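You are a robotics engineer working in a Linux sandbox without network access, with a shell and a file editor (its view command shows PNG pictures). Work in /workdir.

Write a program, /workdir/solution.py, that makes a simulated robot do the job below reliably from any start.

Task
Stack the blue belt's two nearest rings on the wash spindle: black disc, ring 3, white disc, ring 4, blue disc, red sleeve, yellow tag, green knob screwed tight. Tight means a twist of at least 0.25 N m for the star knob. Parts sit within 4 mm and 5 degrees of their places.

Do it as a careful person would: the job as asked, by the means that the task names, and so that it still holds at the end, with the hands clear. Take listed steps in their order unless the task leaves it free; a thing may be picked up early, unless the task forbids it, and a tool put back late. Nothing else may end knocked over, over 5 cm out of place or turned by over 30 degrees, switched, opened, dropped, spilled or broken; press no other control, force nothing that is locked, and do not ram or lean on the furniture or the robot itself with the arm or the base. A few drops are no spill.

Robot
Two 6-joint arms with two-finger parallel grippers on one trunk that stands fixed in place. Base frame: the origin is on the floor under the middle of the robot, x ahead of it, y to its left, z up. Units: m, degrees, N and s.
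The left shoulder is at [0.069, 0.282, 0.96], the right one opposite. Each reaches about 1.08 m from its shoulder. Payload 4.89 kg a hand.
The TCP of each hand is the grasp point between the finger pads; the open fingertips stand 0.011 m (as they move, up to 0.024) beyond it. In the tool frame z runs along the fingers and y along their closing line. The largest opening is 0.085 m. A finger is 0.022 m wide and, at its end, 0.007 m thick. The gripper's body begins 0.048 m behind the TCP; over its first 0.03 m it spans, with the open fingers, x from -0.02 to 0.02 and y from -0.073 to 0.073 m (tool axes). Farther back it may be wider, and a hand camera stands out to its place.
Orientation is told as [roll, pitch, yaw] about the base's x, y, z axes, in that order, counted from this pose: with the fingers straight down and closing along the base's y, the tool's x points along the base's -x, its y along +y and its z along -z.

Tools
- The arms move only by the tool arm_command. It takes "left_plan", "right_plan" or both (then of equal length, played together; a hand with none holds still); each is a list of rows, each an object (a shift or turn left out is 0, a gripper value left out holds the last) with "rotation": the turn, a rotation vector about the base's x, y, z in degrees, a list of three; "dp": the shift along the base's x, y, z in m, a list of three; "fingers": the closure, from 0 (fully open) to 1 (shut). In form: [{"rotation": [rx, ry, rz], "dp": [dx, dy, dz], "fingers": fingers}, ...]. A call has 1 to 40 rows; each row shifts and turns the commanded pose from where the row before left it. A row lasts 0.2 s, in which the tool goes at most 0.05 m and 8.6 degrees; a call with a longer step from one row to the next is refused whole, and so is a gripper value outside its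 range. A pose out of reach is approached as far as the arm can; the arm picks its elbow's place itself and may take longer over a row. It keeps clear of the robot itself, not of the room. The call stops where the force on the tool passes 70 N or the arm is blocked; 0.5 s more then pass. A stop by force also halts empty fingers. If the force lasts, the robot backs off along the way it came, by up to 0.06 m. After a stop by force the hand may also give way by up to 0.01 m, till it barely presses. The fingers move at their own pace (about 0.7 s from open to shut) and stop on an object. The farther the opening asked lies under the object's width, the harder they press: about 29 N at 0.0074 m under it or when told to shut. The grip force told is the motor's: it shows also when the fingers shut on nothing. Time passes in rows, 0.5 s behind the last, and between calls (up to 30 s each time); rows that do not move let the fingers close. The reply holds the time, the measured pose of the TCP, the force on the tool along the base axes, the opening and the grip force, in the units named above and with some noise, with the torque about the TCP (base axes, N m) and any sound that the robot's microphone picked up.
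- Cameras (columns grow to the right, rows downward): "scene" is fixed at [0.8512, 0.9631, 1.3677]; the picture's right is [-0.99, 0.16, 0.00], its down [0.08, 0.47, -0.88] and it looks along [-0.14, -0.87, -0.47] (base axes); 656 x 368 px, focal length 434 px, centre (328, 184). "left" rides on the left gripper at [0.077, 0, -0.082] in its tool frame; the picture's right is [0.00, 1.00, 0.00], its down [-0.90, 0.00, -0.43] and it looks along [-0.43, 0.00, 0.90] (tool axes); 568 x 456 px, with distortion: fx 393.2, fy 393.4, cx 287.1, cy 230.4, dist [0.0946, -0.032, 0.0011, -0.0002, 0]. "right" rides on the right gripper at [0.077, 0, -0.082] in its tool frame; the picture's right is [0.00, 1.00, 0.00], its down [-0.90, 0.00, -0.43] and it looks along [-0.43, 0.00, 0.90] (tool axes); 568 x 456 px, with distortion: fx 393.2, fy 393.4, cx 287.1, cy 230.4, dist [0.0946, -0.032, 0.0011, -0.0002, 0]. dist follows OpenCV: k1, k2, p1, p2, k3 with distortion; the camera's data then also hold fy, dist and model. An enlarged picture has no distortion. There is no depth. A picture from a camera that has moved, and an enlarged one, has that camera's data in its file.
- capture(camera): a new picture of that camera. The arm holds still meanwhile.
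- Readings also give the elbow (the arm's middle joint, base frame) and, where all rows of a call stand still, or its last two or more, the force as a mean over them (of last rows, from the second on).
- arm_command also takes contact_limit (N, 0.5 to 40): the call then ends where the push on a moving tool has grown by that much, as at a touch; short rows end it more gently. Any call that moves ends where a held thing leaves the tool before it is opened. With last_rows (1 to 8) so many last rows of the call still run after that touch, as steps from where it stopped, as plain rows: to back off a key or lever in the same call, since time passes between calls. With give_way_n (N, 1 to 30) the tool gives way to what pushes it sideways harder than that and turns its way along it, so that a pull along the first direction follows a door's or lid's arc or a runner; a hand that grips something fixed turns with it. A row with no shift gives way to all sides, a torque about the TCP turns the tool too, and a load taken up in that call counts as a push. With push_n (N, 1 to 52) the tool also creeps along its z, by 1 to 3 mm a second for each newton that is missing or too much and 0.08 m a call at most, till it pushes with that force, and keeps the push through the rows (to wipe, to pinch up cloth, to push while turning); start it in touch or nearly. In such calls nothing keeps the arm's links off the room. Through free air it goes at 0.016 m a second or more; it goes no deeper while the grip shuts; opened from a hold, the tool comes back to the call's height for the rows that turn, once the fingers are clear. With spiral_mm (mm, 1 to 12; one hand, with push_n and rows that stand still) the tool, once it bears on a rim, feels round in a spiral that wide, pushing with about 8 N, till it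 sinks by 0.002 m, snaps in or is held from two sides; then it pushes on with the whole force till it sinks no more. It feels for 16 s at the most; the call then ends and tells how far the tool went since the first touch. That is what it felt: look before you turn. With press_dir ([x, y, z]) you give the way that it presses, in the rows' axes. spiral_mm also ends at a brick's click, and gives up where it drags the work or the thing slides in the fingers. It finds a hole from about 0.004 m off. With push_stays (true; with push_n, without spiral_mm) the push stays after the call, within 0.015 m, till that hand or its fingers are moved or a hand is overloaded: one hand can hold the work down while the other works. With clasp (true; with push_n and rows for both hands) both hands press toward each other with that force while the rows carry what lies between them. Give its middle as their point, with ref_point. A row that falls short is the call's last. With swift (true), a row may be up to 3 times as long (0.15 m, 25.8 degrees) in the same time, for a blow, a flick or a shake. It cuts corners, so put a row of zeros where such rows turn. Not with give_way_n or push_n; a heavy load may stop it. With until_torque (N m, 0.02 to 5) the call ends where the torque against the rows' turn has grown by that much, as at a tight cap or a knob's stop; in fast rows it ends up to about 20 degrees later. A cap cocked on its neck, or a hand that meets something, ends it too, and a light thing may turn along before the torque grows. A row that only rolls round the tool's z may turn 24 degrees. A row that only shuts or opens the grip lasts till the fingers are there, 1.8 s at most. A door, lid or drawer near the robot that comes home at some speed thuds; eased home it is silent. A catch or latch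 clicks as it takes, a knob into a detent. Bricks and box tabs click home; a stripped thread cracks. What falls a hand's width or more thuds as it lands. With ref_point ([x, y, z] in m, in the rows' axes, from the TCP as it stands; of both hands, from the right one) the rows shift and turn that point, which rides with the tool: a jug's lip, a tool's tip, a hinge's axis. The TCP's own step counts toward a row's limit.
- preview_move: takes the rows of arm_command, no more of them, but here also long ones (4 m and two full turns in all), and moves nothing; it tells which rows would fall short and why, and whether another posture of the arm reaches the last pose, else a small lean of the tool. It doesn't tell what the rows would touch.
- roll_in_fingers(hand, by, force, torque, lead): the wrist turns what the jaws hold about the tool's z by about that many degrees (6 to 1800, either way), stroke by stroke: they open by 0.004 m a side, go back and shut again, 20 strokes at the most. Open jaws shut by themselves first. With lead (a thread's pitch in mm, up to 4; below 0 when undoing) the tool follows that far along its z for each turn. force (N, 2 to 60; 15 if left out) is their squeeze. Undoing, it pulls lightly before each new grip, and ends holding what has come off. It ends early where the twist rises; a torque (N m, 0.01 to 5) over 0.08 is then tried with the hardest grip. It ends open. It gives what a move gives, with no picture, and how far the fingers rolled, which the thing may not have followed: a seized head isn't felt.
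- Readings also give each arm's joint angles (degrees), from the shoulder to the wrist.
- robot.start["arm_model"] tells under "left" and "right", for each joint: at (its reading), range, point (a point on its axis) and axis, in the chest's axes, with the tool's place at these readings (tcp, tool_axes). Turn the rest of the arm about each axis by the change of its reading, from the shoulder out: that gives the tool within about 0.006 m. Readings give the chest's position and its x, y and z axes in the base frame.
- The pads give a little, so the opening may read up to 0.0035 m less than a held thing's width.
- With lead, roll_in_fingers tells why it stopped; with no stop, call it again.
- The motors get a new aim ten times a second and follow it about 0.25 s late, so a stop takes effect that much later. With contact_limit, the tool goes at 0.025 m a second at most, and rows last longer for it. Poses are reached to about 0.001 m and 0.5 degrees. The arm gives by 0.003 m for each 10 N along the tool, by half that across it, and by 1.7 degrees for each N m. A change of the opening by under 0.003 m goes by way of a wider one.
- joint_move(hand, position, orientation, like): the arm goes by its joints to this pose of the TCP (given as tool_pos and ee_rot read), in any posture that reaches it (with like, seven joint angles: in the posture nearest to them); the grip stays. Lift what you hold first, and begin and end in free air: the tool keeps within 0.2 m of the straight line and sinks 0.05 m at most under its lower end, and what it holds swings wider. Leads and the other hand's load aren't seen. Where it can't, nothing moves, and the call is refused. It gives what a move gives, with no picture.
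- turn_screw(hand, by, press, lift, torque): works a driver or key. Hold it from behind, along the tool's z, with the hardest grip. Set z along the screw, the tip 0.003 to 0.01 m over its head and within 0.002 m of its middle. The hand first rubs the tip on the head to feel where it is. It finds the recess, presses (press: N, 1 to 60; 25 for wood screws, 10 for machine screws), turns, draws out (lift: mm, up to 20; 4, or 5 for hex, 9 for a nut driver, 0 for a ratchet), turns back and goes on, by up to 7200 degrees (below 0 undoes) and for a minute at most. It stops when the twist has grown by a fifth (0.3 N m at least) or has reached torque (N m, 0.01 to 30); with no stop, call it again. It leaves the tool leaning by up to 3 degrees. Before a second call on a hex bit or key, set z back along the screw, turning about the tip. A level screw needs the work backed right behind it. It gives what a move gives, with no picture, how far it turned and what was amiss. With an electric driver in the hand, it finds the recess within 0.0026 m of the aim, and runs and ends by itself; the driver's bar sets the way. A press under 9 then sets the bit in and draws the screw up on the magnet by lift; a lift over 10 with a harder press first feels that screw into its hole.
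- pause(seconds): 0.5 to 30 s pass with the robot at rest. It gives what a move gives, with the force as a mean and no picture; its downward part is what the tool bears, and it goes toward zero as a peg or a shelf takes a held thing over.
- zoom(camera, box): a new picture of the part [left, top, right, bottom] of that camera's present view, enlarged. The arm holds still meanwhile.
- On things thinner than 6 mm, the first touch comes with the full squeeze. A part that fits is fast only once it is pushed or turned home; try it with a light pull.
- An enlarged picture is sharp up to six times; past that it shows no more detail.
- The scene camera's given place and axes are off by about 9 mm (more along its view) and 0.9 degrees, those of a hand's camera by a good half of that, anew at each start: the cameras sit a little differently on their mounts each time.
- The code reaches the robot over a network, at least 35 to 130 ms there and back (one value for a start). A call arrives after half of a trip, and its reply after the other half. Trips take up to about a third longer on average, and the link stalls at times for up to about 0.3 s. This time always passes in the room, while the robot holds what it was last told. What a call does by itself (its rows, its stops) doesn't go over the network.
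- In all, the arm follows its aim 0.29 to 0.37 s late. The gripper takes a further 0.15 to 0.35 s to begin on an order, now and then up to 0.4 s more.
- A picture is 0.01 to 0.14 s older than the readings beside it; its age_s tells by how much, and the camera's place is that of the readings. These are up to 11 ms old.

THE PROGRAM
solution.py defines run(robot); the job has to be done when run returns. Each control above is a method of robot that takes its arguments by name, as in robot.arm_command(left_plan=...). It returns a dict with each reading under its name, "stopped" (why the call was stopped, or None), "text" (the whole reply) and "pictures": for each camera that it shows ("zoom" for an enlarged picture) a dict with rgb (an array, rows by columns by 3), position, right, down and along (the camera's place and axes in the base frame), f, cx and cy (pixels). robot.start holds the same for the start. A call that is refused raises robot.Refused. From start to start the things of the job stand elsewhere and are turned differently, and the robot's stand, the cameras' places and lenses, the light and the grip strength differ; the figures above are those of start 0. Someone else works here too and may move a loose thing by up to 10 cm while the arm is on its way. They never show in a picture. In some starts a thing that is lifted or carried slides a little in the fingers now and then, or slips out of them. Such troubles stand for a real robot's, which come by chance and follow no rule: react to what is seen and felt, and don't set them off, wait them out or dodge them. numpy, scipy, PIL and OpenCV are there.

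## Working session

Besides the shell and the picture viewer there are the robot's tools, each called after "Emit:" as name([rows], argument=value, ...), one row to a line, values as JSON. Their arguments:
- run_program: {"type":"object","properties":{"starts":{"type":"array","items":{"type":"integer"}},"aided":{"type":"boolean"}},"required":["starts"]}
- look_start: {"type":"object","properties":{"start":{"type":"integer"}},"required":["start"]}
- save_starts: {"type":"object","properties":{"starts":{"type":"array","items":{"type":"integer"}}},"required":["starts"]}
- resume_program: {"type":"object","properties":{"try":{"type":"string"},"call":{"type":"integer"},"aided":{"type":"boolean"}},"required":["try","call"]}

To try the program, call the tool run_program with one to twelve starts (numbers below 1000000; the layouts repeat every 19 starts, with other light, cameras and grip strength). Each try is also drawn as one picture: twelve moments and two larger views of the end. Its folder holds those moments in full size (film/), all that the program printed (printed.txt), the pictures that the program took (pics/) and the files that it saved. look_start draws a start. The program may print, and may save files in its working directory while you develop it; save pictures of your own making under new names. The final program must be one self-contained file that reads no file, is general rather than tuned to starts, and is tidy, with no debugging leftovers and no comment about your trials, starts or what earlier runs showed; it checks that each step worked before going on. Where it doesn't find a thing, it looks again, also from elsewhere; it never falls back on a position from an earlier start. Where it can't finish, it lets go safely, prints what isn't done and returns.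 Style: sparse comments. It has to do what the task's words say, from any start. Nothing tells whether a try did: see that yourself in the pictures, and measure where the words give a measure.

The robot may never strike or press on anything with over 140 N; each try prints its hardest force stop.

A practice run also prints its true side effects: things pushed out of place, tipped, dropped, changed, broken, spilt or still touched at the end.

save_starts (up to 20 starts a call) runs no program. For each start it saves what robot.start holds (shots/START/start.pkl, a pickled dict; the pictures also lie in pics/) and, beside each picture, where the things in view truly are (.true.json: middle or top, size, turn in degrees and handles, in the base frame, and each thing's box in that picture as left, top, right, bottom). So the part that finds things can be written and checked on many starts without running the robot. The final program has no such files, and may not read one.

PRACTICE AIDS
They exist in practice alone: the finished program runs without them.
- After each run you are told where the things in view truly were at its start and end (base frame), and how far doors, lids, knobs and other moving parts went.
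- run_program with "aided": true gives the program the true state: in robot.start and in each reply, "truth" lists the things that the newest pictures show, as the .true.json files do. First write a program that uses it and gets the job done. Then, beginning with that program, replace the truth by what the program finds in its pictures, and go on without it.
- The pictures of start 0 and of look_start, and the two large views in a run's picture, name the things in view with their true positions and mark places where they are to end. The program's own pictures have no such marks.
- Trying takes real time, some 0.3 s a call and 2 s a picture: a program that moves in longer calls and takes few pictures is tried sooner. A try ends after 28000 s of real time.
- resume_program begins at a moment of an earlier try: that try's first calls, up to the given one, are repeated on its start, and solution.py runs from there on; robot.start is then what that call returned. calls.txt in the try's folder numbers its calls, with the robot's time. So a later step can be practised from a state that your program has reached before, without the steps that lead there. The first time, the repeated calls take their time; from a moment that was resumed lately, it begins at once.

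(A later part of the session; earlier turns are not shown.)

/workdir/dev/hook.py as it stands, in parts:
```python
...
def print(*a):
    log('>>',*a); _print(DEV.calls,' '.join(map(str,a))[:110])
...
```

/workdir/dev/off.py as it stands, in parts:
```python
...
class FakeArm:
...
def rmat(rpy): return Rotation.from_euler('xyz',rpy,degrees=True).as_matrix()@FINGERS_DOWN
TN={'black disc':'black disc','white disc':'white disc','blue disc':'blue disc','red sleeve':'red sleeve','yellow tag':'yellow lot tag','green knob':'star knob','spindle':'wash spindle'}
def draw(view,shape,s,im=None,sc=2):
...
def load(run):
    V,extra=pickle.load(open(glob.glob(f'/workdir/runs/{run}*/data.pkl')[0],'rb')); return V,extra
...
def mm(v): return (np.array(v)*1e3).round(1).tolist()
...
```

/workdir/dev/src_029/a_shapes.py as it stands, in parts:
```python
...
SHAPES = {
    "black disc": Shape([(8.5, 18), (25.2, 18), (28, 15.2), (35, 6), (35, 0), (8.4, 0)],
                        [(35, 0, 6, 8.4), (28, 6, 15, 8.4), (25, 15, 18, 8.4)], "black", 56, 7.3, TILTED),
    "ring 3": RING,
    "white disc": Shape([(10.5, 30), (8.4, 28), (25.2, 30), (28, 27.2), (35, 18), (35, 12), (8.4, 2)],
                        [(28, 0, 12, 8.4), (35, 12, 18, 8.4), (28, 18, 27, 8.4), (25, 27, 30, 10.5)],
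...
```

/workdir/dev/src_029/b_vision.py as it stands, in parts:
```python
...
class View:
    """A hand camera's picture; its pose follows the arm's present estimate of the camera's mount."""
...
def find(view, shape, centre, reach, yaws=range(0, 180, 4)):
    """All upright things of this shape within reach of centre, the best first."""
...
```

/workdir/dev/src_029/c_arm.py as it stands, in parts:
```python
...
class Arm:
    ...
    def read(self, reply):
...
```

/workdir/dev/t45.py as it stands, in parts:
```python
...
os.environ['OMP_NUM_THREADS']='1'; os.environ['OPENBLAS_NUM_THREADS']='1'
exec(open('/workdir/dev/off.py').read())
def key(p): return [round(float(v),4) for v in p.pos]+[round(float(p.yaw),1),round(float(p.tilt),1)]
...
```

View /workdir/runs/030_start231/film.png

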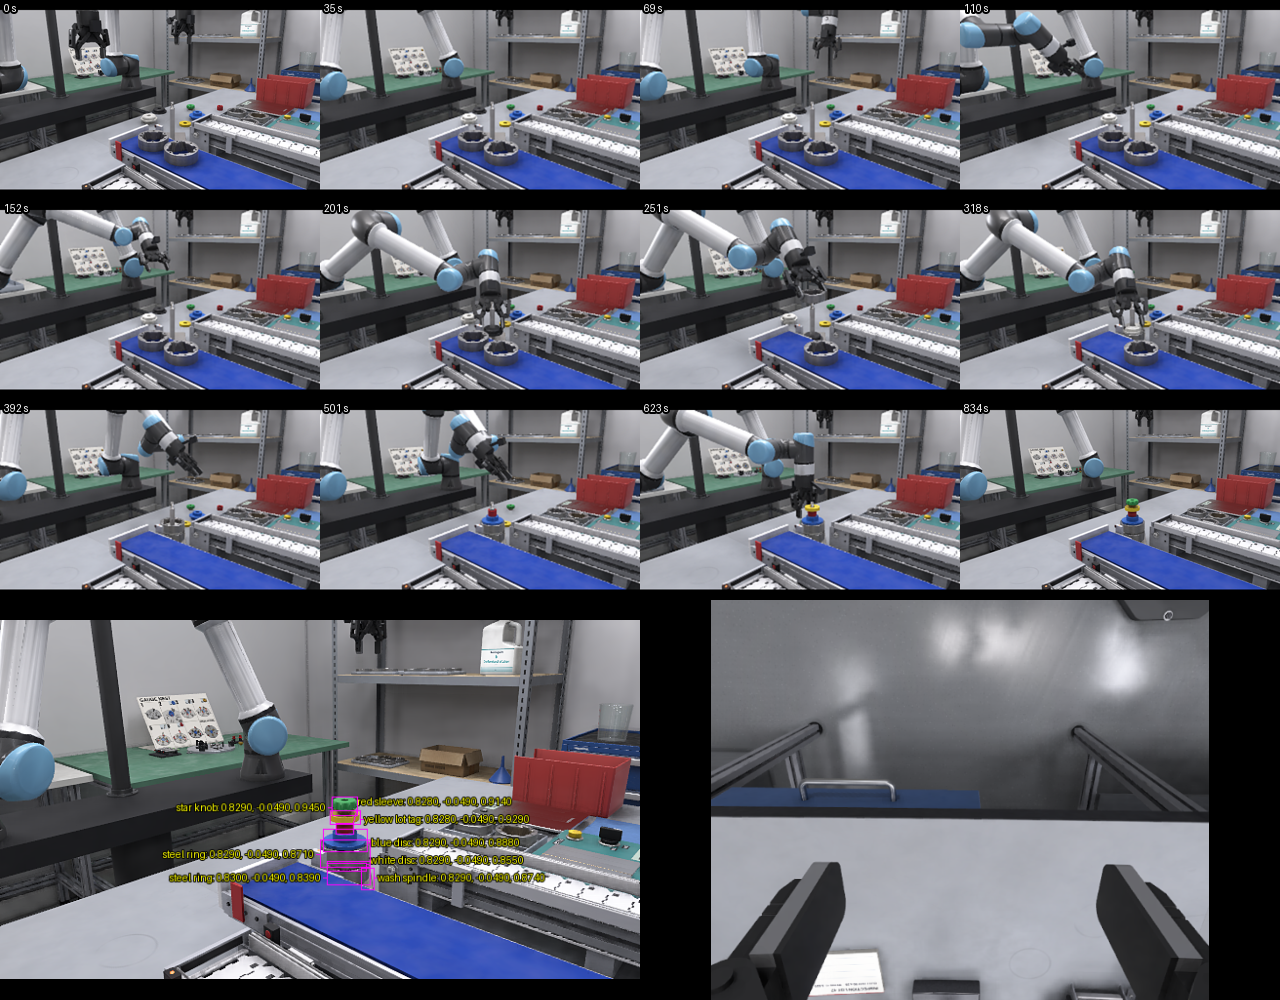

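```bash
cd /workdir; ls runs/030_start220/pics | grep png | wc -l; ls runs/030_start220/pics | grep png | tail -4; for s in 220 228 229; do echo == $s; grep -E "capture|zoom" runs/030_start$s/calls.txt | sed -n '22,62p' | awk '{printf "%s@%s ", $1,$2}'; echo; ls runs/030_start$s/pics | grep png | sed -n '22,62p' | tr '\n' ' '; echo; done
python3 - <<'E'
import glob,cv2,numpy as np
ims=[]
for d in sorted(glob.glob('runs/030_start*')):
    f=sorted(x for x in glob.glob(d+'/pics/*.png'))[-1]; im=cv2.resize(cv2.imread(f),(380,305)); cv2.putText(im,d[-3:],(5,22),0,.8,(0,255,255),2); ims.append(im)
cv2.imwrite('pics/ends030.png',np.vstack([np.hstack(ims[i:i+4]) for i in range(0,12,4)]))
E
```

```text
85
338_right.png
342_right.png
345_right.png
350_right.png
== 220
51@135.8 53@137.9 54@137.9 57@144.0 59@153.4 70@172.7 72@175.2 76@193.3 87@212.1 88@212.3 91@219.0 93@224.1 99@236.6 101@239.1 109@259.5 110@259.7 113@265.4 115@273.2 121@283.5 124@292.8 126@295.9 128@299.1 130@314.8 133@323.1 135@331.3 145@349.4 147@351.9 158@373.6 159@373.7 163@386.5 165@391.1 176@410.3 178@412.8 190@434.4 191@434.7 194@441.0 196@448.0 202@464.2 204@466.8 215@489.2 216@489.5 
059_right.png 061_right.png 063_right.png 066_right.png 068_right.png 069_zoom.png 073_right.png 076_right.png 089_right.png 091_right.png 096_right.png 108_right.png 109_zoom.png 113_right.png 115_right.png 122_right.png 124_right.png 134_right.png 135_zoom.png 138_right.png 141_right.png 147_right.png 151_left.png 153_left.png 155_left.png 158_left.png 161_left.png 163_left.png 174_left.png 177_left.png 189_left.png 190_zoom.png 194_right.png 196_right.png 208_right.png 210_right.png 223_right.png 224_zoom.png 228_right.png 230_right.png 237_right.png 
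== 228
51@138.5 53@140.7 54@140.8 58@152.1 60@160.7 67@176.8 70@186.2 72@189.4 74@192.7 76@209.1 80@223.0 82@231.2 92@247.7 94@250.4 98@269.1 109@288.5 110@288.7 113@293.7 115@298.9 123@314.9 125@317.6 135@341.0 136@341.3 139@350.2 141@358.3 149@375.0 151@377.7 158@399.2 165@411.1 166@411.4 169@417.2 171@422.0 178@437.3 180@439.9 190@459.6 191@459.9 194@465.6 196@473.6 203@488.6 205@491.3 214@509.0 
059_right.png 061_right.png 063_right.png 066_right.png 068_right.png 069_zoom.png 074_left.png 077_left.png 085_right.png 089_left.png 091_left.png 094_left.png 097_left.png 102_right.png 104_right.png 116_right.png 118_right.png 123_right.png 135_right.png 136_zoom.png 139_right.png 141_right.png 150_right.png 153_right.png 164_right.png 165_zoom.png 168_right.png 171_right.png 179_right.png 182_right.png 190_right.png 197_right.png 198_zoom.png 201_right.png 204_right.png 211_right.png 213_right.png 224_right.png 225_zoom.png 228_right.png 231_right.png 
== 229
51@136.2 53@138.3 54@138.4 58@150.5 60@158.7 67@176.2 70@186.0 72@189.2 74@192.3 76@208.4 79@218.2 81@226.2 88@239.1 90@241.6 95@261.1 106@279.8 107@280.0 111@293.0 113@298.0 121@313.8 123@316.3 132@338.1 133@338.3 137@351.5 139@359.5 147@375.0 149@377.6 152@394.7 155@398.7 162@410.4 163@410.6 167@423.9 169@429.0 176@443.9 178@446.5 187@464.9 188@465.1 192@477.4 194@485.0 200@500.1 202@502.7 
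059_right.png 061_right.png 063_right.png 066_right.png 068_right.png 069_zoom.png 074_left.png 077_left.png 085_right.png 089_left.png 091_left.png 094_left.png 097_left.png 100_left.png 103_left.png 111_left.png 113_left.png 119_left.png 131_left.png 132_zoom.png 137_right.png 139_right.png 148_right.png 150_right.png 160_right.png 161_zoom.png 166_left.png 168_left.png 177_left.png 179_left.png 183_left.png 186_left.png 193_left.png 194_zoom.png 199_right.png 201_right.png 209_right.png 211_right.png 220_right.png 221_zoom.png 226_left.png 
```

View /workdir/pics/ends030.png

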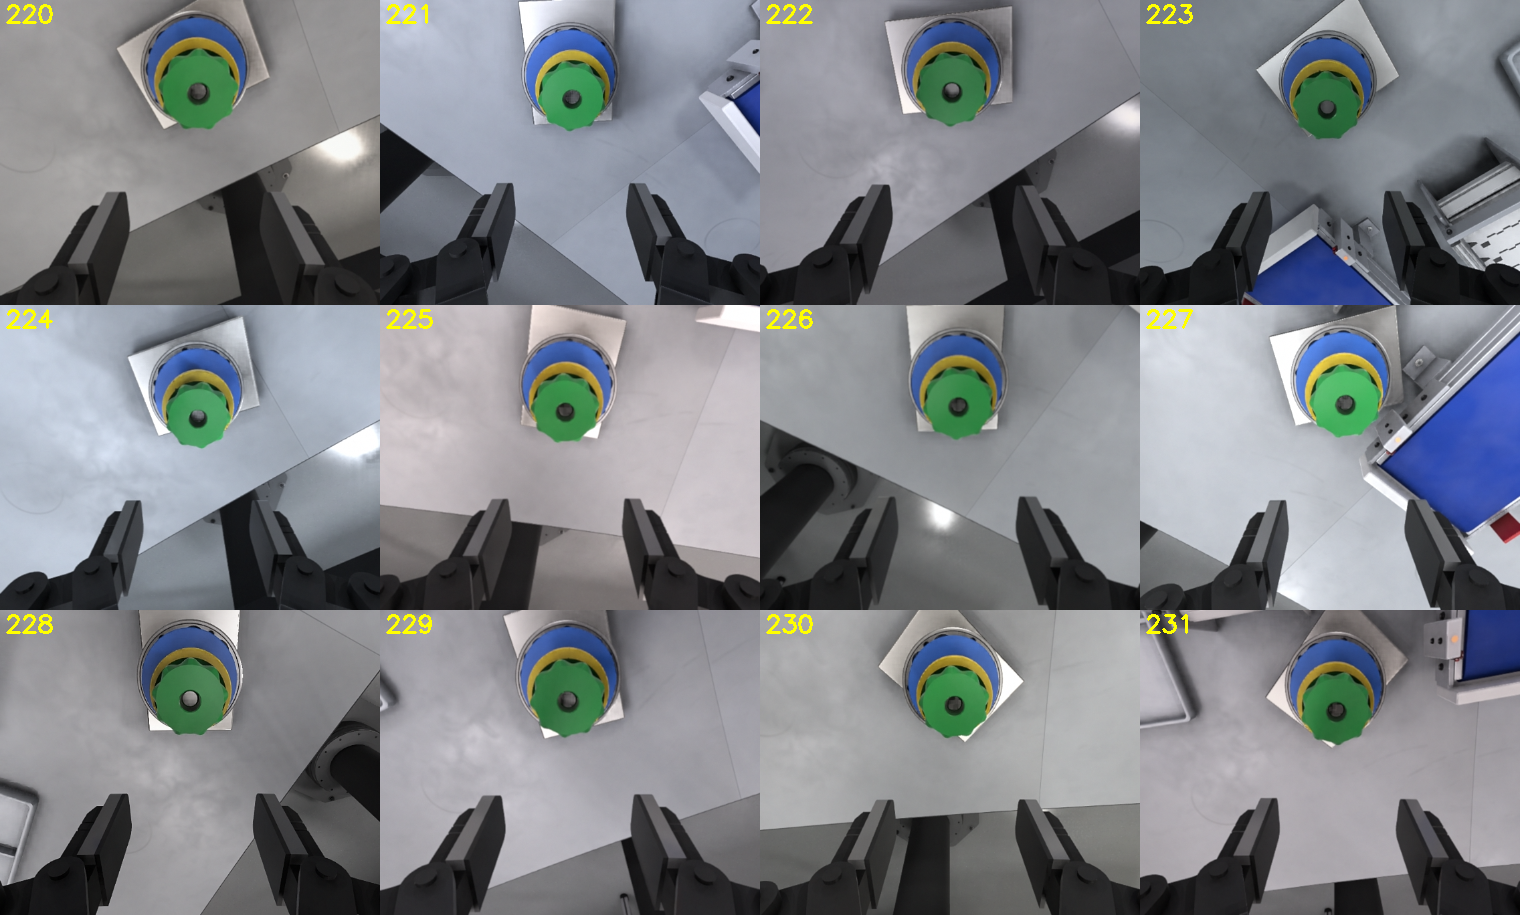

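```bash
cd /workdir; python3 - <<'E'
import glob,cv2,numpy as np
S={220:['141_right','147_right','151_left','153_left'],228:['074_left','077_left','085_right','089_left'],229:['074_left','077_left','085_right','089_left']}
rows=[]
for s,fs in S.items():
    r=[]
    for f in fs:
        im=cv2.resize(cv2.imread(f'runs/030_start{s}/pics/{f}.png'),(380,305)); cv2.putText(im,f'{s} {f}',(5,22),0,.7,(0,255,255),2); r.append(im)
    rows.append(np.hstack(r))
cv2.imwrite('pics/retry030.png',np.vstack(rows))
E
cat > dev/t46.py <<'E'
exec(open('/workdir/dev/off.py').read())
for s,name,p0,fs in ((220,'white disc',[.625,.077,.8],['141_right','151_left','153_left','155_left','158_left','161_left']),(228,'black disc',[.605,.231,.8],['074_left','089_left','091_left','094_left','097_left']),(229,'black disc',[.491,.167,.8],['074_left','089_left','091_left','094_left','097_left'])):
    for f in fs:
        b=f'runs/030_start{s}/pics/{f}'; pic=json.load(open(b+'.json')); pic['rgb']=cv2.imread(b+'.png')[...,::-1].copy()
        a=FakeArm(np.array([0,0,5.]),np.eye(3)); 
        try:
            v=View(pic,a); v.free[3:-3,3:-3]=1
            r=find(v,SHAPES[name],np.array(p0),.2)
            print(s,f,[(mm(x.pos-p0)[:2],round(x.support,2)) for x in r[:1]])
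        except Exception as e: print(s,f,repr(e),list(pic))
E
python3 dev/t46.py
```

```text
220 141_right []
220 151_left [([91.5, -34.9], np.float64(0.7))]
220 153_left [([88.9, -37.9], np.float64(0.65))]
220 155_left [([89.9, -40.7], np.float64(0.69))]
220 158_left [([87.4, -37.3], np.float64(0.64))]
220 161_left [([89.2, -37.6], np.float64(0.89))]
228 074_left [([0.9, -1.2], np.float64(0.78))]
228 089_left [([34.0, -72.2], np.float64(0.81))]
228 091_left [([30.6, -77.4], np.float64(0.78))]
228 094_left [([33.8, -82.4], np.float64(0.86))]
228 097_left [([30.5, -77.2], np.float64(0.77))]
229 074_left [([2.8, -5.8], np.float64(0.83))]
229 089_left [([62.7, -78.7], np.float64(0.65))]
229 091_left [([56.7, -70.9], np.float64(0.65))]
229 094_left [([46.9, -73.4], np.float64(0.77))]
229 097_left [([56.4, -70.7], np.float64(0.63))]
```

View /workdir/pics/retry030.png

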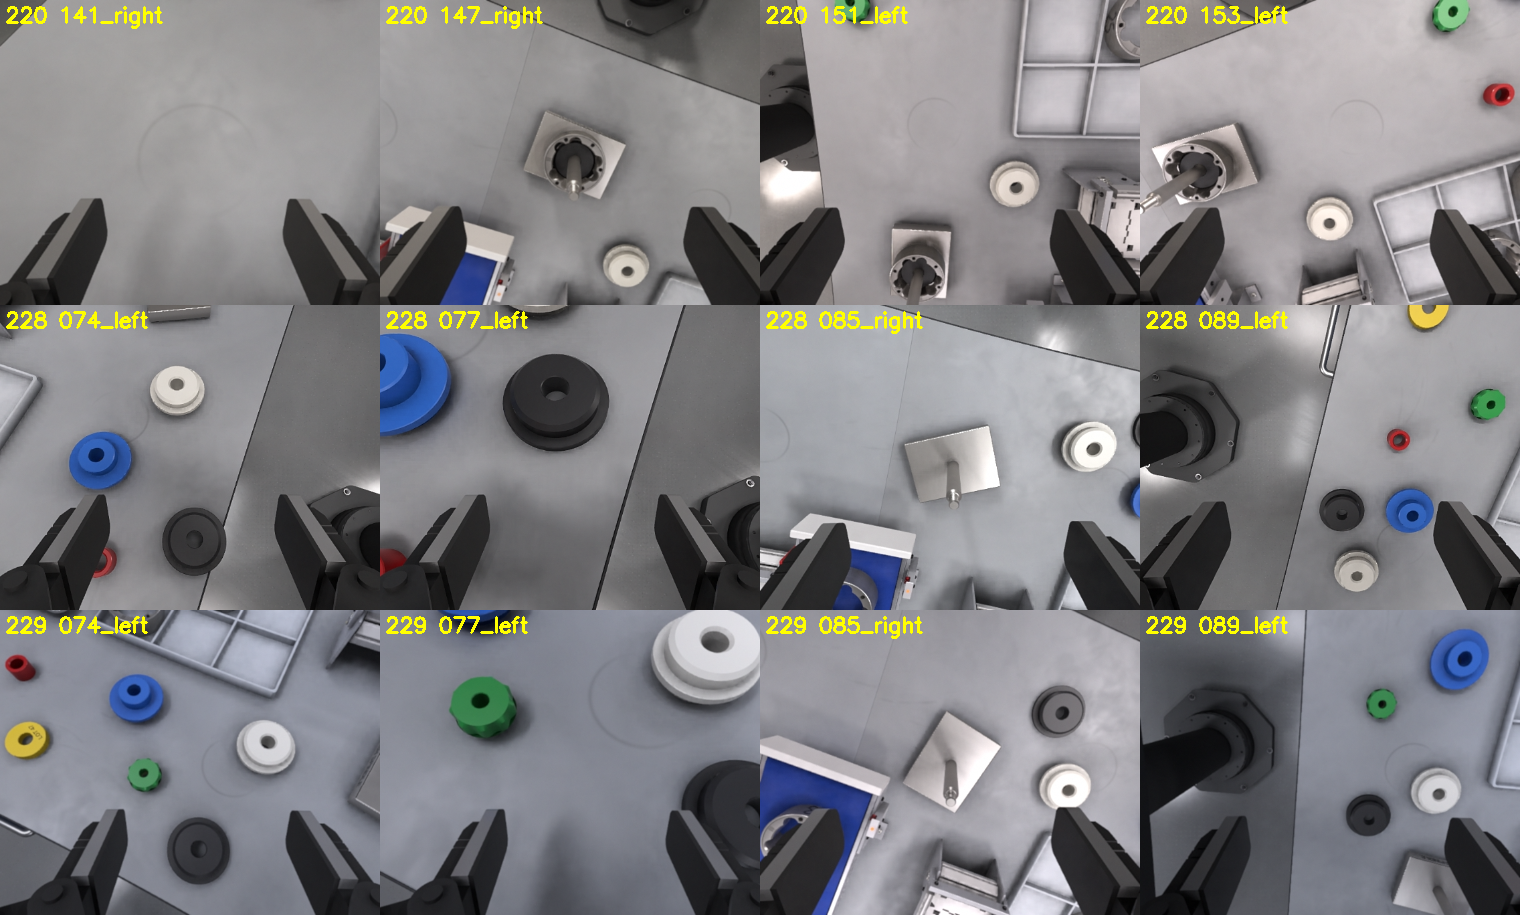

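Emit:
run_program(starts=[232,233,234,235,236,237,238])

```text
start 232: the program ran to its end; ended at 846 s after 297 calls; force stops 0; side effects: none; picture: runs/031_start232/film.png
truly, at the start (base frame, m): wash spindle middle [0.584, -0.071, 0.874], turned 62.0 degrees; black disc middle [0.506, 0.135, 0.809], turned -36.0 degrees; white disc middle [0.578, 0.255, 0.815], turned 8.0 degrees; blue disc middle [0.621, 0.416, 0.816], turned -179.0 degrees; red sleeve middle [0.52, 0.35, 0.81], turned -179.0 degrees; yellow lot tag middle [0.63, 0.125, 0.805], turned 170.0 degrees; steel ring middle [0.799, -0.208, 0.893], turned -16.0 degrees; steel ring middle [0.983, -0.173, 0.893], turned -60.0 degrees; star knob middle [0.482, 0.265, 0.811], turned 78.0 degrees; bench scale tare button middle [0.724, 0.465, 0.819], slid to -0.0 (shut 0.0, open 0.002); steel ring middle [0.759, 0.343, 0.818], turned -90.0 degrees; bench scale middle [0.81, 0.52, 0.809], turned -90.0 degrees; steel ring middle [0.852, 0.343, 0.818], turned -39.0 degrees; parts tray middle [0.805, 0.25, 0.809], turned -90.0 degrees; steel ring middle [0.852, 0.25, 0.818], turned -22.0 degrees
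truly, at the end (base frame, m): wash spindle middle [0.584, -0.071, 0.874], turned 62.0 degrees; white disc middle [0.584, -0.071, 0.855], turned -17.0 degrees; blue disc middle [0.584, -0.072, 0.888], turned 132.0 degrees; red sleeve middle [0.584, -0.072, 0.914], turned 131.0 degrees; yellow lot tag middle [0.584, -0.072, 0.929], turned 160.0 degrees; steel ring middle [0.583, -0.07, 0.839], turned -7.0 degrees; steel ring middle [0.585, -0.071, 0.871], turned -49.0 degrees; star knob middle [0.584, -0.071, 0.945], turned 8.0 degrees
truly, parts that move: bench scale tare button slides from 0 (shut) to 2 (open) mm: -0 at the start, -0 to -0 on the way, -0 at the end; gauge block drawer slides from 0 (shut) to 360 (open) mm: 0 at the start, 0 to 0 on the way, 0 at the end; demagnetiser pulse button slides from 0 (shut) to 4 (open) mm: -0 at the start, -0 to -0 on the way, -0 at the end; ramp roller turns from 0 (shut) to 360 (open) degrees: 0 at the start, 0 to 0 on the way, 0 at the end; ramp roller turns from 0 (shut) to 360 (open) degrees: 0 at the start, 0 to 0 on the way, 0 at the end; ramp roller turns from 0 (shut) to 360 (open) degrees: 0 at the start, 0 to 0 on the way, 0 at the end; demagnetiser switch turns from 0 (shut) to 60 (open) degrees: 0 at the start, 0 to 0 on the way, 0 at the end
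Trying again: the ring 3 is not where it was.
All parts are stacked and the knob is tight.

start 233: the program ran to its end; ended at 1391 s after 483 calls; force stops 0; side effects: none; picture: runs/031_start233/film.png
truly, at the start (base frame, m): wash spindle middle [0.654, -0.13, 0.874], turned 141.0 degrees; black disc middle [0.572, 0.27, 0.809], turned 152.0 degrees; white disc middle [0.586, 0.067, 0.815], turned 83.0 degrees; blue disc middle [0.69, 0.181, 0.816], turned -71.0 degrees; red sleeve middle [0.55, 0.368, 0.81], turned 86.0 degrees; yellow lot tag middle [0.542, 0.174, 0.805], turned -109.0 degrees; steel ring middle [0.829, -0.273, 0.893], turned 12.0 degrees; steel ring middle [0.945, -0.26, 0.893], turned -65.0 degrees; star knob middle [0.693, 0.372, 0.811], turned -46.0 degrees; steel ring middle [0.809, 0.293, 0.818], turned -90.0 degrees; bench scale tare button middle [0.774, 0.415, 0.819], slid to -0.0 (shut 0.0, open 0.002); parts tray middle [0.855, 0.2, 0.809], turned -90.0 degrees
truly, at the end (base frame, m): wash spindle middle [0.654, -0.13, 0.874], turned 141.0 degrees; white disc middle [0.655, -0.131, 0.855], turned 68.0 degrees; blue disc middle [0.654, -0.13, 0.888], turned -96.0 degrees; red sleeve middle [0.654, -0.13, 0.914], turned 46.0 degrees; yellow lot tag middle [0.654, -0.13, 0.929], turned -22.0 degrees; steel ring middle [0.655, -0.13, 0.839], turned 27.0 degrees; steel ring middle [0.655, -0.13, 0.871], turned -55.0 degrees; star knob middle [0.654, -0.13, 0.945], turned -121.0 degrees
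truly, parts that move: bench scale tare button slides from 0 (shut) to 2 (open) mm: -0 at the start, -0 to -0 on the way, -0 at the end; gauge block drawer slides from 0 (shut) to 360 (open) mm: 0 at the start, 0 to 0 on the way, 0 at the end; demagnetiser pulse button slides from 0 (shut) to 4 (open) mm: -0 at the start, -0 to -0 on the way, -0 at the end; demagnetiser switch turns from 0 (shut) to 60 (open) degrees: 0 at the start, 0 to 0 on the way, 0 at the end
Trying again: the black disc is not where it was.
Trying again: the ring 4 left the fingers.
Trying again: the part slipped out of the right hand.
Trying again: the yellow tag left the fingers.
Trying again: the left hand is caught.
Trying again: the yellow tag left the fingers.
Trying again: the yellow tag left the fingers.
Trying again: the left hand is caught.
Trying again: the yellow tag left the fingers.
Trying again: the left hand is caught.
Trying again: the yellow tag left the fingers.
All parts are stacked and the knob is tight.

start 234: the program ran to its end; ended at 885 s after 317 calls; force stops 0; side effects: none; picture: runs/031_start234/film.png
truly, at the start (base frame, m): wash spindle middle [0.688, -0.264, 0.874], turned 2.0 degrees; black disc middle [0.612, 0.33, 0.809], turned 71.0 degrees; white disc middle [0.65, 0.0, 0.815], turned -110.0 degrees; blue disc middle [0.725, 0.272, 0.816], turned 14.0 degrees; red sleeve middle [0.606, 0.206, 0.81], turned 119.0 degrees; yellow lot tag middle [0.744, 0.013, 0.805], turned 139.0 degrees; steel ring middle [0.907, -0.31, 0.893], turned -20.0 degrees; steel ring middle [0.995, -0.31, 0.893], turned -65.0 degrees; star knob middle [0.638, 0.137, 0.811], turned -62.0 degrees; steel ring middle [0.859, 0.243, 0.818], turned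 -90.0 degrees; bench scale tare button middle [0.824, 0.365, 0.819], slid to -0.0 (shut 0.0, open 0.002)
truly, at the end (base frame, m): wash spindle middle [0.688, -0.264, 0.874], turned 2.0 degrees; black disc middle [0.689, -0.264, 0.829], turned 22.0 degrees; white disc middle [0.689, -0.264, 0.855], turned -136.0 degrees; blue disc middle [0.689, -0.265, 0.888], turned -25.0 degrees; red sleeve middle [0.688, -0.265, 0.914], turned 84.0 degrees; yellow lot tag middle [0.689, -0.264, 0.929], turned 101.0 degrees; steel ring middle [0.689, -0.264, 0.839], turned 28.0 degrees; steel ring middle [0.688, -0.265, 0.871], turned -60.0 degrees; star knob middle [0.688, -0.264, 0.945], turned -125.0 degrees
truly, parts that move: bench scale tare button slides from 0 (shut) to 2 (open) mm: -0 at the start, -0 to -0 on the way, -0 at the end; gauge block drawer slides from 0 (shut) to 360 (open) mm: 0 at the start, 0 to 0 on the way, 0 at the end; demagnetiser pulse button slides from 0 (shut) to 4 (open) mm: -0 at the start, -0 to -0 on the way, -0 at the end; demagnetiser switch turns from 0 (shut) to 60 (open) degrees: 0 at the start, 0 to 0 on the way, 0 at the end
Trying again: the black disc is not where it was.
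Trying again: the yellow tag is not seen in its place.
All parts are stacked and the knob is tight.

start 235: the program ran to its end; ended at 779 s after 268 calls; force stops 0; side effects: none; picture: runs/031_start235/film.png
truly, at the start (base frame, m): wash spindle middle [0.614, -0.048, 0.874], turned -45.0 degrees; black disc middle [0.586, 0.156, 0.809], turned 57.0 degrees; white disc middle [0.77, 0.047, 0.815], turned -84.0 degrees; blue disc middle [0.655, 0.27, 0.816], turned -114.0 degrees; red sleeve middle [0.496, 0.164, 0.81], turned -20.0 degrees; yellow lot tag middle [0.56, 0.328, 0.805], turned 83.0 degrees; steel ring middle [0.851, -0.203, 0.893], turned -20.0 degrees; steel ring middle [0.977, -0.205, 0.893], turned -68.0 degrees; star knob middle [0.581, 0.401, 0.811], turned 12.0 degrees; steel ring middle [0.809, 0.343, 0.818], turned -90.0 degrees; bench scale tare button middle [0.774, 0.465, 0.819], slid to -0.0 (shut 0.0, open 0.002)
truly, at the end (base frame, m): wash spindle middle [0.614, -0.048, 0.874], turned -45.0 degrees; black disc middle [0.614, -0.048, 0.829], turned 36.0 degrees; white disc middle [0.614, -0.048, 0.855], turned -89.0 degrees; blue disc middle [0.614, -0.048, 0.888], turned -144.0 degrees; red sleeve middle [0.614, -0.047, 0.914], turned -38.0 degrees; yellow lot tag middle [0.614, -0.048, 0.929], turned 42.0 degrees; steel ring middle [0.614, -0.048, 0.839], turned -6.0 degrees; steel ring middle [0.615, -0.047, 0.871], turned -52.0 degrees; star knob middle [0.614, -0.048, 0.945], turned -54.0 degrees
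truly, parts that move: bench scale tare button slides from 0 (shut) to 2 (open) mm: -0 at the start, -0 to -0 on the way, -0 at the end; gauge block drawer slides from 0 (shut) to 360 (open) mm: 0 at the start, 0 to 0 on the way, 0 at the end; height gauge zero button slides from 0 (shut) to 4 (open) mm: -0 at the start, -0 to -0 on the way, -0 at the end; demagnetiser pulse button slides from 0 (shut) to 4 (open) mm: -0 at the start, -0 to -0 on the way, -0 at the end; demagnetiser switch turns from 0 (shut) to 60 (open) degrees: 0 at the start, 0 to 0 on the way, 0 at the end
All parts are stacked and the knob is tight.

start 236: the program ran to its end; ended at 786 s after 265 calls; force stops 0; side effects: none; picture: runs/031_start236/film.png
truly, at the start (base frame, m): wash spindle middle [0.678, -0.097, 0.874], turned 76.0 degrees; black disc middle [0.51, -0.017, 0.809], turned -85.0 degrees; white disc middle [0.585, 0.103, 0.815], turned -80.0 degrees; blue disc middle [0.557, 0.225, 0.816], turned -74.0 degrees; red sleeve middle [0.602, 0.381, 0.81], turned 13.0 degrees; yellow lot tag middle [0.467, 0.301, 0.805], turned -177.0 degrees; steel ring middle [0.807, -0.26, 0.893], turned -20.0 degrees; steel ring middle [0.913, -0.262, 0.893], turned -65.0 degrees; star knob middle [0.643, 0.279, 0.811], turned 116.0 degrees; bench scale tare button middle [0.724, 0.415, 0.819], slid to -0.0 (shut 0.0, open 0.002); steel ring middle [0.759, 0.293, 0.818], turned -90.0 degrees; steel ring middle [0.852, 0.293, 0.818], turned -39.0 degrees; parts tray middle [0.805, 0.2, 0.809], turned -90.0 degrees; bench scale middle [0.81, 0.47, 0.809], turned -90.0 degrees; steel ring middle [0.852, 0.2, 0.818], turned -22.0 degrees
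truly, at the end (base frame, m): wash spindle middle [0.678, -0.097, 0.874], turned 76.0 degrees; black disc middle [0.678, -0.097, 0.829], turned -80.0 degrees; white disc middle [0.678, -0.097, 0.855], turned -94.0 degrees; blue disc middle [0.678, -0.097, 0.888], turned -98.0 degrees; red sleeve middle [0.678, -0.096, 0.914], turned -21.0 degrees; yellow lot tag middle [0.678, -0.096, 0.929], turned 162.0 degrees; steel ring middle [0.679, -0.096, 0.839], turned 1.0 degrees; steel ring middle [0.678, -0.097, 0.871], turned -49.0 degrees; star knob middle [0.678, -0.097, 0.945], turned 50.0 degrees
truly, parts that move: bench scale tare button slides from 0 (shut) to 2 (open) mm: -0 at the start, -0 to -0 on the way, -0 at the end; gauge block drawer slides from 0 (shut) to 360 (open) mm: 0 at the start, 0 to 0 on the way, 0 at the end; demagnetiser pulse button slides from 0 (shut) to 4 (open) mm: -0 at the start, -0 to -0 on the way, -0 at the end; demagnetiser switch turns from 0 (shut) to 60 (open) degrees: 0 at the start, 0 to 0 on the way, 0 at the end
All parts are stacked and the knob is tight.

start 237: the program ran to its end; ended at 788 s after 283 calls; force stops 0; side effects: none; picture: runs/031_start237/film.png
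truly, at the start (base frame, m): wash spindle middle [0.574, -0.105, 0.874], turned 20.0 degrees; black disc middle [0.451, 0.155, 0.809], turned -97.0 degrees; white disc middle [0.544, 0.03, 0.815], turned -17.0 degrees; blue disc middle [0.588, 0.325, 0.816], turned -96.0 degrees; red sleeve middle [0.542, 0.423, 0.81], turned 49.0 degrees; yellow lot tag middle [0.609, 0.184, 0.805], turned 8.0 degrees; steel ring middle [0.768, -0.216, 0.893], turned -22.0 degrees; steel ring middle [0.915, -0.187, 0.893], turned 150.0 degrees; star knob middle [0.466, 0.325, 0.811], turned 28.0 degrees; steel ring middle [0.709, 0.343, 0.818], turned -90.0 degrees; bench scale tare button middle [0.674, 0.465, 0.819], slid to -0.0 (shut 0.0, open 0.002); parts tray middle [0.755, 0.25, 0.809], turned -90.0 degrees; steel ring middle [0.802, 0.343, 0.818], turned -39.0 degrees; steel ring middle [0.802, 0.25, 0.818], turned -22.0 degrees; bench scale middle [0.76, 0.52, 0.809], turned -90.0 degrees; demagnetiser pulse button middle [0.918, 0.318, 0.856], slid to -0.0 (shut 0.0, open 0.004)
truly, at the end (base frame, m): wash spindle middle [0.574, -0.105, 0.874], turned 20.0 degrees; white disc middle [0.574, -0.106, 0.855], turned -25.0 degrees; blue disc middle [0.575, -0.105, 0.888], turned -141.0 degrees; red sleeve middle [0.574, -0.105, 0.914], turned -10.0 degrees; yellow lot tag middle [0.574, -0.105, 0.929], turned -32.0 degrees; steel ring middle [0.574, -0.105, 0.839], turned -13.0 degrees; steel ring middle [0.574, -0.105, 0.871], turned 160.0 degrees; star knob middle [0.574, -0.105, 0.945], turned -46.0 degrees
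truly, parts that move: bench scale tare button slides from 0 (shut) to 2 (open) mm: -0 at the start, -0 to -0 on the way, -0 at the end; demagnetiser pulse button slides from 0 (shut) to 4 (open) mm: -0 at the start, -0 to -0 on the way, -0 at the end; gauge block drawer slides from 0 (shut) to 360 (open) mm: 0 at the start, 0 to 0 on the way, 0 at the end; demagnetiser switch turns from 0 (shut) to 60 (open) degrees: 0 at the start, 0 to 0 on the way, 0 at the end
All parts are stacked and the knob is tight.

start 238: the program ran to its end; ended at 824 s after 291 calls; force stops 0; side effects: none; picture: runs/031_start238/film.png
truly, at the start (base frame, m): wash spindle middle [0.663, -0.411, 0.874], turned 102.0 degrees; black disc middle [0.737, -0.085, 0.809], turned -1.0 degrees; white disc middle [0.609, 0.202, 0.815], turned -18.0 degrees; blue disc middle [0.709, 0.126, 0.816], turned -90.0 degrees; red sleeve middle [0.524, 0.174, 0.81], turned -141.0 degrees; yellow lot tag middle [0.577, 0.061, 0.805], turned 16.0 degrees; steel ring middle [0.84, -0.305, 0.893], turned -15.0 degrees; steel ring middle [0.987, -0.286, 0.893], turned -145.0 degrees; star knob middle [0.559, -0.11, 0.811], turned 35.0 degrees
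truly, at the end (base frame, m): wash spindle middle [0.663, -0.411, 0.874], turned 102.0 degrees; white disc middle [0.663, -0.412, 0.855], turned -67.0 degrees; blue disc middle [0.663, -0.412, 0.888], turned -122.0 degrees; red sleeve middle [0.663, -0.411, 0.914], turned 169.0 degrees; yellow lot tag middle [0.663, -0.411, 0.929], turned -29.0 degrees; steel ring middle [0.663, -0.411, 0.839], turned -30.0 degrees; steel ring middle [0.664, -0.412, 0.871], turned -155.0 degrees; star knob middle [0.663, -0.411, 0.945], turned -28.0 degrees
truly, parts that move: bench scale tare button slides from 0 (shut) to 2 (open) mm: -0 at the start, -0 to -0 on the way, -0 at the end; gauge block drawer slides from 0 (shut) to 360 (open) mm: 0 at the start, 0 to 0 on the way, 0 at the end; demagnetiser pulse button slides from 0 (shut) to 4 (open) mm: -0 at the start, -0 to -0 on the way, -0 at the end
Trying again: the part slipped out of the right hand.
All parts are stacked and the knob is tight.
```

View /workdir/runs/031_start233/film.png

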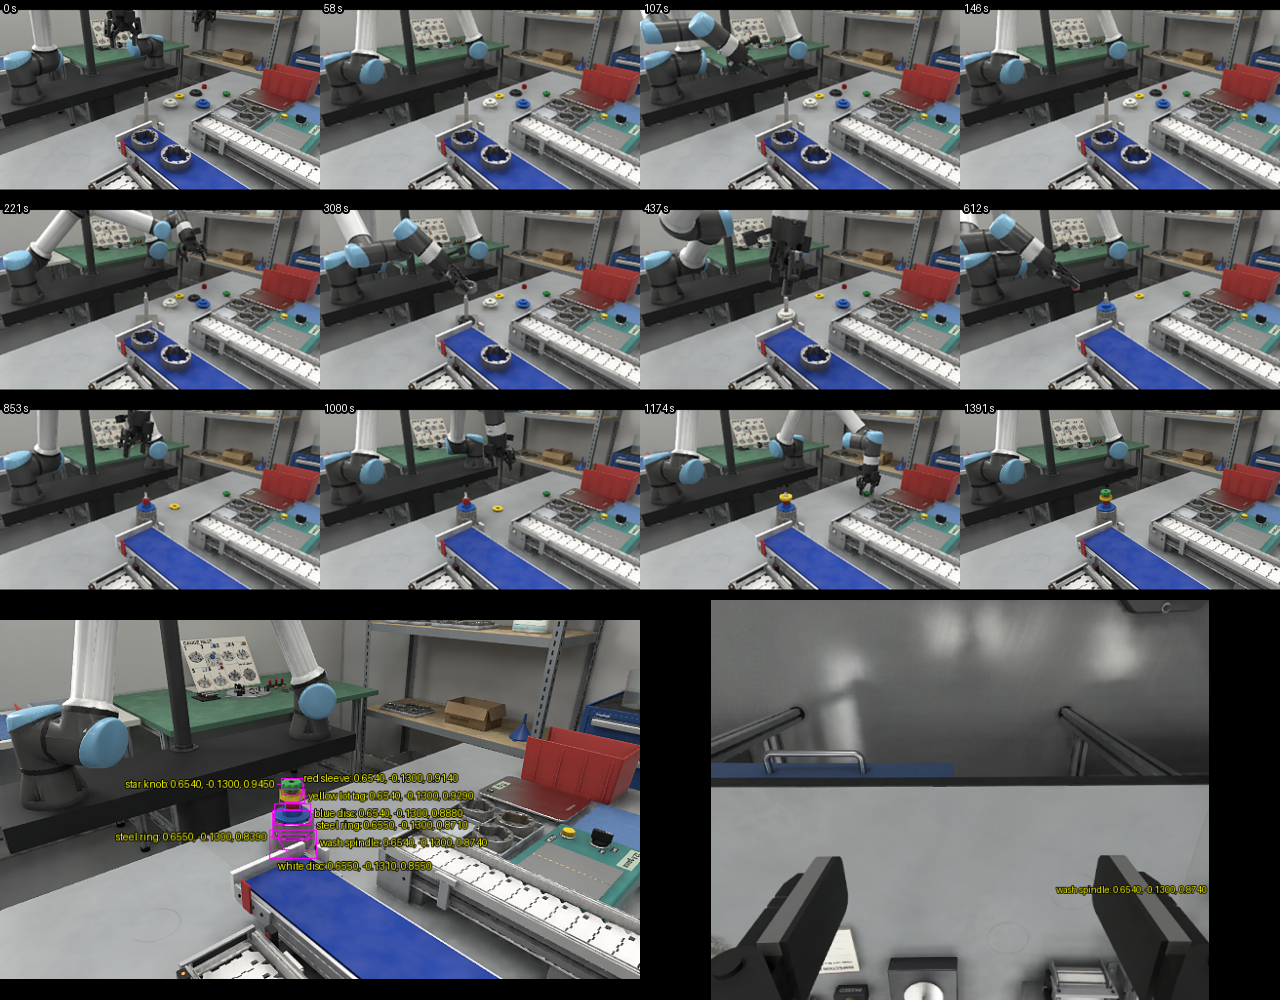

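```bash
cd /workdir; d=runs/031_start233; paste <(grep -E "capture|zoom" $d/calls.txt | awk '{print $1"@"$2}') <(ls $d/pics | grep png | tail -n $(grep -cE "capture|zoom" $d/calls.txt)) | tail -n +55 | tr '\t\n' ' ;' ; echo; ls $d/pics | grep -c png; grep -cE "capture|zoom" $d/calls.txt
```

```text
174@437.3 208_right.png;176@467.7 211_right.png;179@475.1 214_right.png;181@479.8 216_right.png;187@493.6 223_right.png;189@496.2 225_right.png;200@517.2 236_right.png;201@517.4 237_zoom.png;205@529.7 242_left.png;207@537.4 244_left.png;214@551.0 252_left.png;216@553.6 254_left.png;227@574.1 265_left.png;228@574.3 266_zoom.png;232@588.1 271_right.png;234@595.9 273_right.png;240@612.5 280_right.png;242@615.1 282_right.png;250@631.0 290_right.png;251@631.2 291_zoom.png;254@640.4 294_right.png;256@649.0 297_right.png;271@676.0 312_right.png;274@685.1 316_left.png;276@688.3 318_left.png;278@691.5 320_left.png;295@741.2 338_right.png;298@750.1 341_left.png;300@753.4 343_left.png;302@756.6 345_left.png;311@791.3 355_left.png;318@808.3 363_left.png;321@816.6 366_left.png;323@825.2 368_left.png;335@853.4 381_right.png;338@862.1 384_left.png;340@865.4 386_left.png;342@868.6 388_left.png;356@911.3 403_right.png;359@920.1 406_left.png;361@923.3 408_left.png;363@926.6 410_left.png;378@974.1 426_right.png;381@982.9 429_left.png;383@986.1 431_left.png;385@989.4 433_left.png;401@1037.8 450_right.png;404@1046.7 453_left.png;406@1049.9 455_left.png;408@1053.2 458_left.png;417@1085.1 467_left.png;424@1102.2 474_left.png;428@1115.4 479_right.png;430@1123.0 481_right.png;436@1134.8 487_right.png;438@1137.6 489_right.png;447@1152.7 498_right.png;448@1152.9 499_zoom.png;452@1162.9 503_left.png;454@1170.2 505_left.png;461@1188.0 513_left.png;463@1190.8 515_left.png;468@1265.1 521_left.png;471@1333.2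 525_left.png;474@1373.8 528_left.png;479@1380.6 533_left.png;
123
120
```

```bash
cd /workdir; d=runs/031_start233; awk '$1>=250 && $1<=430 {printf "%s@%s:%s ", $1,$2,substr($4,1,3)}' $d/calls.txt; echo; python3 - <<'E'
import glob,cv2,numpy as np
fs=[f for f in sorted(glob.glob('runs/031_start233/pics/*.png')) if 291<=int(f.split('/')[-1][:3])<=499]
print(len(fs))
ims=[]
for f in fs:
    im=cv2.resize(cv2.imread(f),(284,228),interpolation=cv2.INTER_AREA); cv2.putText(im,f.split('/')[-1][:-4],(5,18),0,.6,(0,255,255),2); ims.append(im)
while len(ims)%7: ims.append(ims[0]*0)
cv2.imwrite('pics/tag233.png',np.vstack([np.hstack(ims[i:i+7]) for i in range(0,len(ims),7)]))
E
```

```text
250@631.0:cap 251@631.2:zoo 252@639.0:arm 253@640.3:arm 254@640.4:cap 255@648.9:arm 256@649.0:cap 257@650.1:arm 258@652.9:arm 259@654.0:arm 260@655.2:arm 261@656.4:arm 262@658.6:arm 263@660.6:arm 264@664.4:arm 265@665.9:arm 266@667.3:arm 267@669.2:arm 268@670.4:arm 269@672.3:arm 270@675.9:arm 271@676.0:cap 272@680.4:arm 273@685.0:arm 274@685.1:cap 275@688.2:arm 276@688.3:cap 277@691.5:arm 278@691.5:cap 279@702.0:arm 280@703.6:arm 281@710.0:arm 282@714.7:arm 283@715.9:arm 284@717.0:arm 285@718.2:arm 286@720.5:arm 287@722.1:arm 288@723.3:arm 289@727.7:arm 290@729.2:arm 291@731.2:arm 292@732.1:arm 293@736.9:arm 294@741.1:arm 295@741.2:cap 296@745.5:arm 297@750.1:arm 298@750.1:cap 299@753.3:arm 300@753.4:cap 301@756.6:arm 302@756.6:cap 303@766.5:arm 304@768.0:arm 305@774.4:arm 306@779.5:arm 307@780.7:arm 308@782.9:arm 309@784.9:arm 310@791.3:arm 311@791.3:cap 312@793.5:arm 313@795.6:arm 314@797.0:arm 315@801.3:arm 316@802.9:arm 317@808.2:arm 318@808.3:cap 319@815.6:arm 320@816.5:arm 321@816.6:cap 322@825.1:arm 323@825.2:cap 324@826.4:arm 325@829.1:arm 326@831.4:arm 327@834.0:arm 328@835.6:arm 329@839.5:arm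 330@841.1:arm 331@843.2:arm 332@844.2:arm 333@849.1:arm 334@853.3:arm 335@853.4:cap 336@857.7:arm 337@862.0:arm 338@862.1:cap 339@865.3:arm 340@865.4:cap 341@868.5:arm 342@868.6:cap 343@876.1:arm 344@877.6:arm 345@884.0:arm 346@888.8:arm 347@891.0:arm 348@892.5:arm 349@893.9:arm 350@897.9:arm 351@899.4:arm 352@901.4:arm 353@902.3:arm 354@907.1:arm 355@911.3:arm 356@911.3:cap 357@915.6:arm 358@920.0:arm 359@920.1:cap 360@923.3:arm 361@923.3:cap 362@926.5:arm 363@926.6:cap 364@937.8:arm 365@939.3:arm 366@945.7:arm 367@946.8:arm 368@951.6:arm 369@953.7:arm 370@955.3:arm 371@956.6:arm 372@960.6:arm 373@962.1:arm 374@964.1:arm 375@965.1:arm 376@969.8:arm 377@974.0:arm 378@974.1:cap 379@978.4:arm 380@982.8:arm 381@982.9:cap 382@986.0:arm 383@986.1:cap 384@989.3:arm 385@989.4:cap 386@1000.4:arm 387@1001.9:arm 388@1008.3:arm 389@1009.5:arm 390@1014.2:arm 391@1016.2:arm 392@1017.8:arm 393@1018.9:arm 394@1020.6:arm 395@1025.0:arm 396@1026.5:arm 397@1027.9:arm 398@1028.8:arm 399@1033.6:arm 400@1037.8:arm 401@1037.8:cap 402@1042.3:arm 403@1046.6:arm 404@1046.7:cap 405@1049.8:arm 406@1049.9:cap 407@1053.1:arm 408@1053.2:cap 409@1063.5:arm 410@1064.8:arm 411@1071.2:arm 412@1075.9:arm 413@1077.1:arm 414@1079.1:arm 415@1081.1:arm 416@1085.1:arm 417@1085.1:cap 418@1087.8:arm 419@1089.5:arm 420@1090.9:arm 421@1095.2:arm 422@1096.8:arm 423@1102.2:arm 424@1102.2:cap 425@1108.5:arm 426@1113.8:arm 427@1115.4:arm 428@1115.4:cap 429@1122.9:arm 430@1123.0:cap 
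39
```

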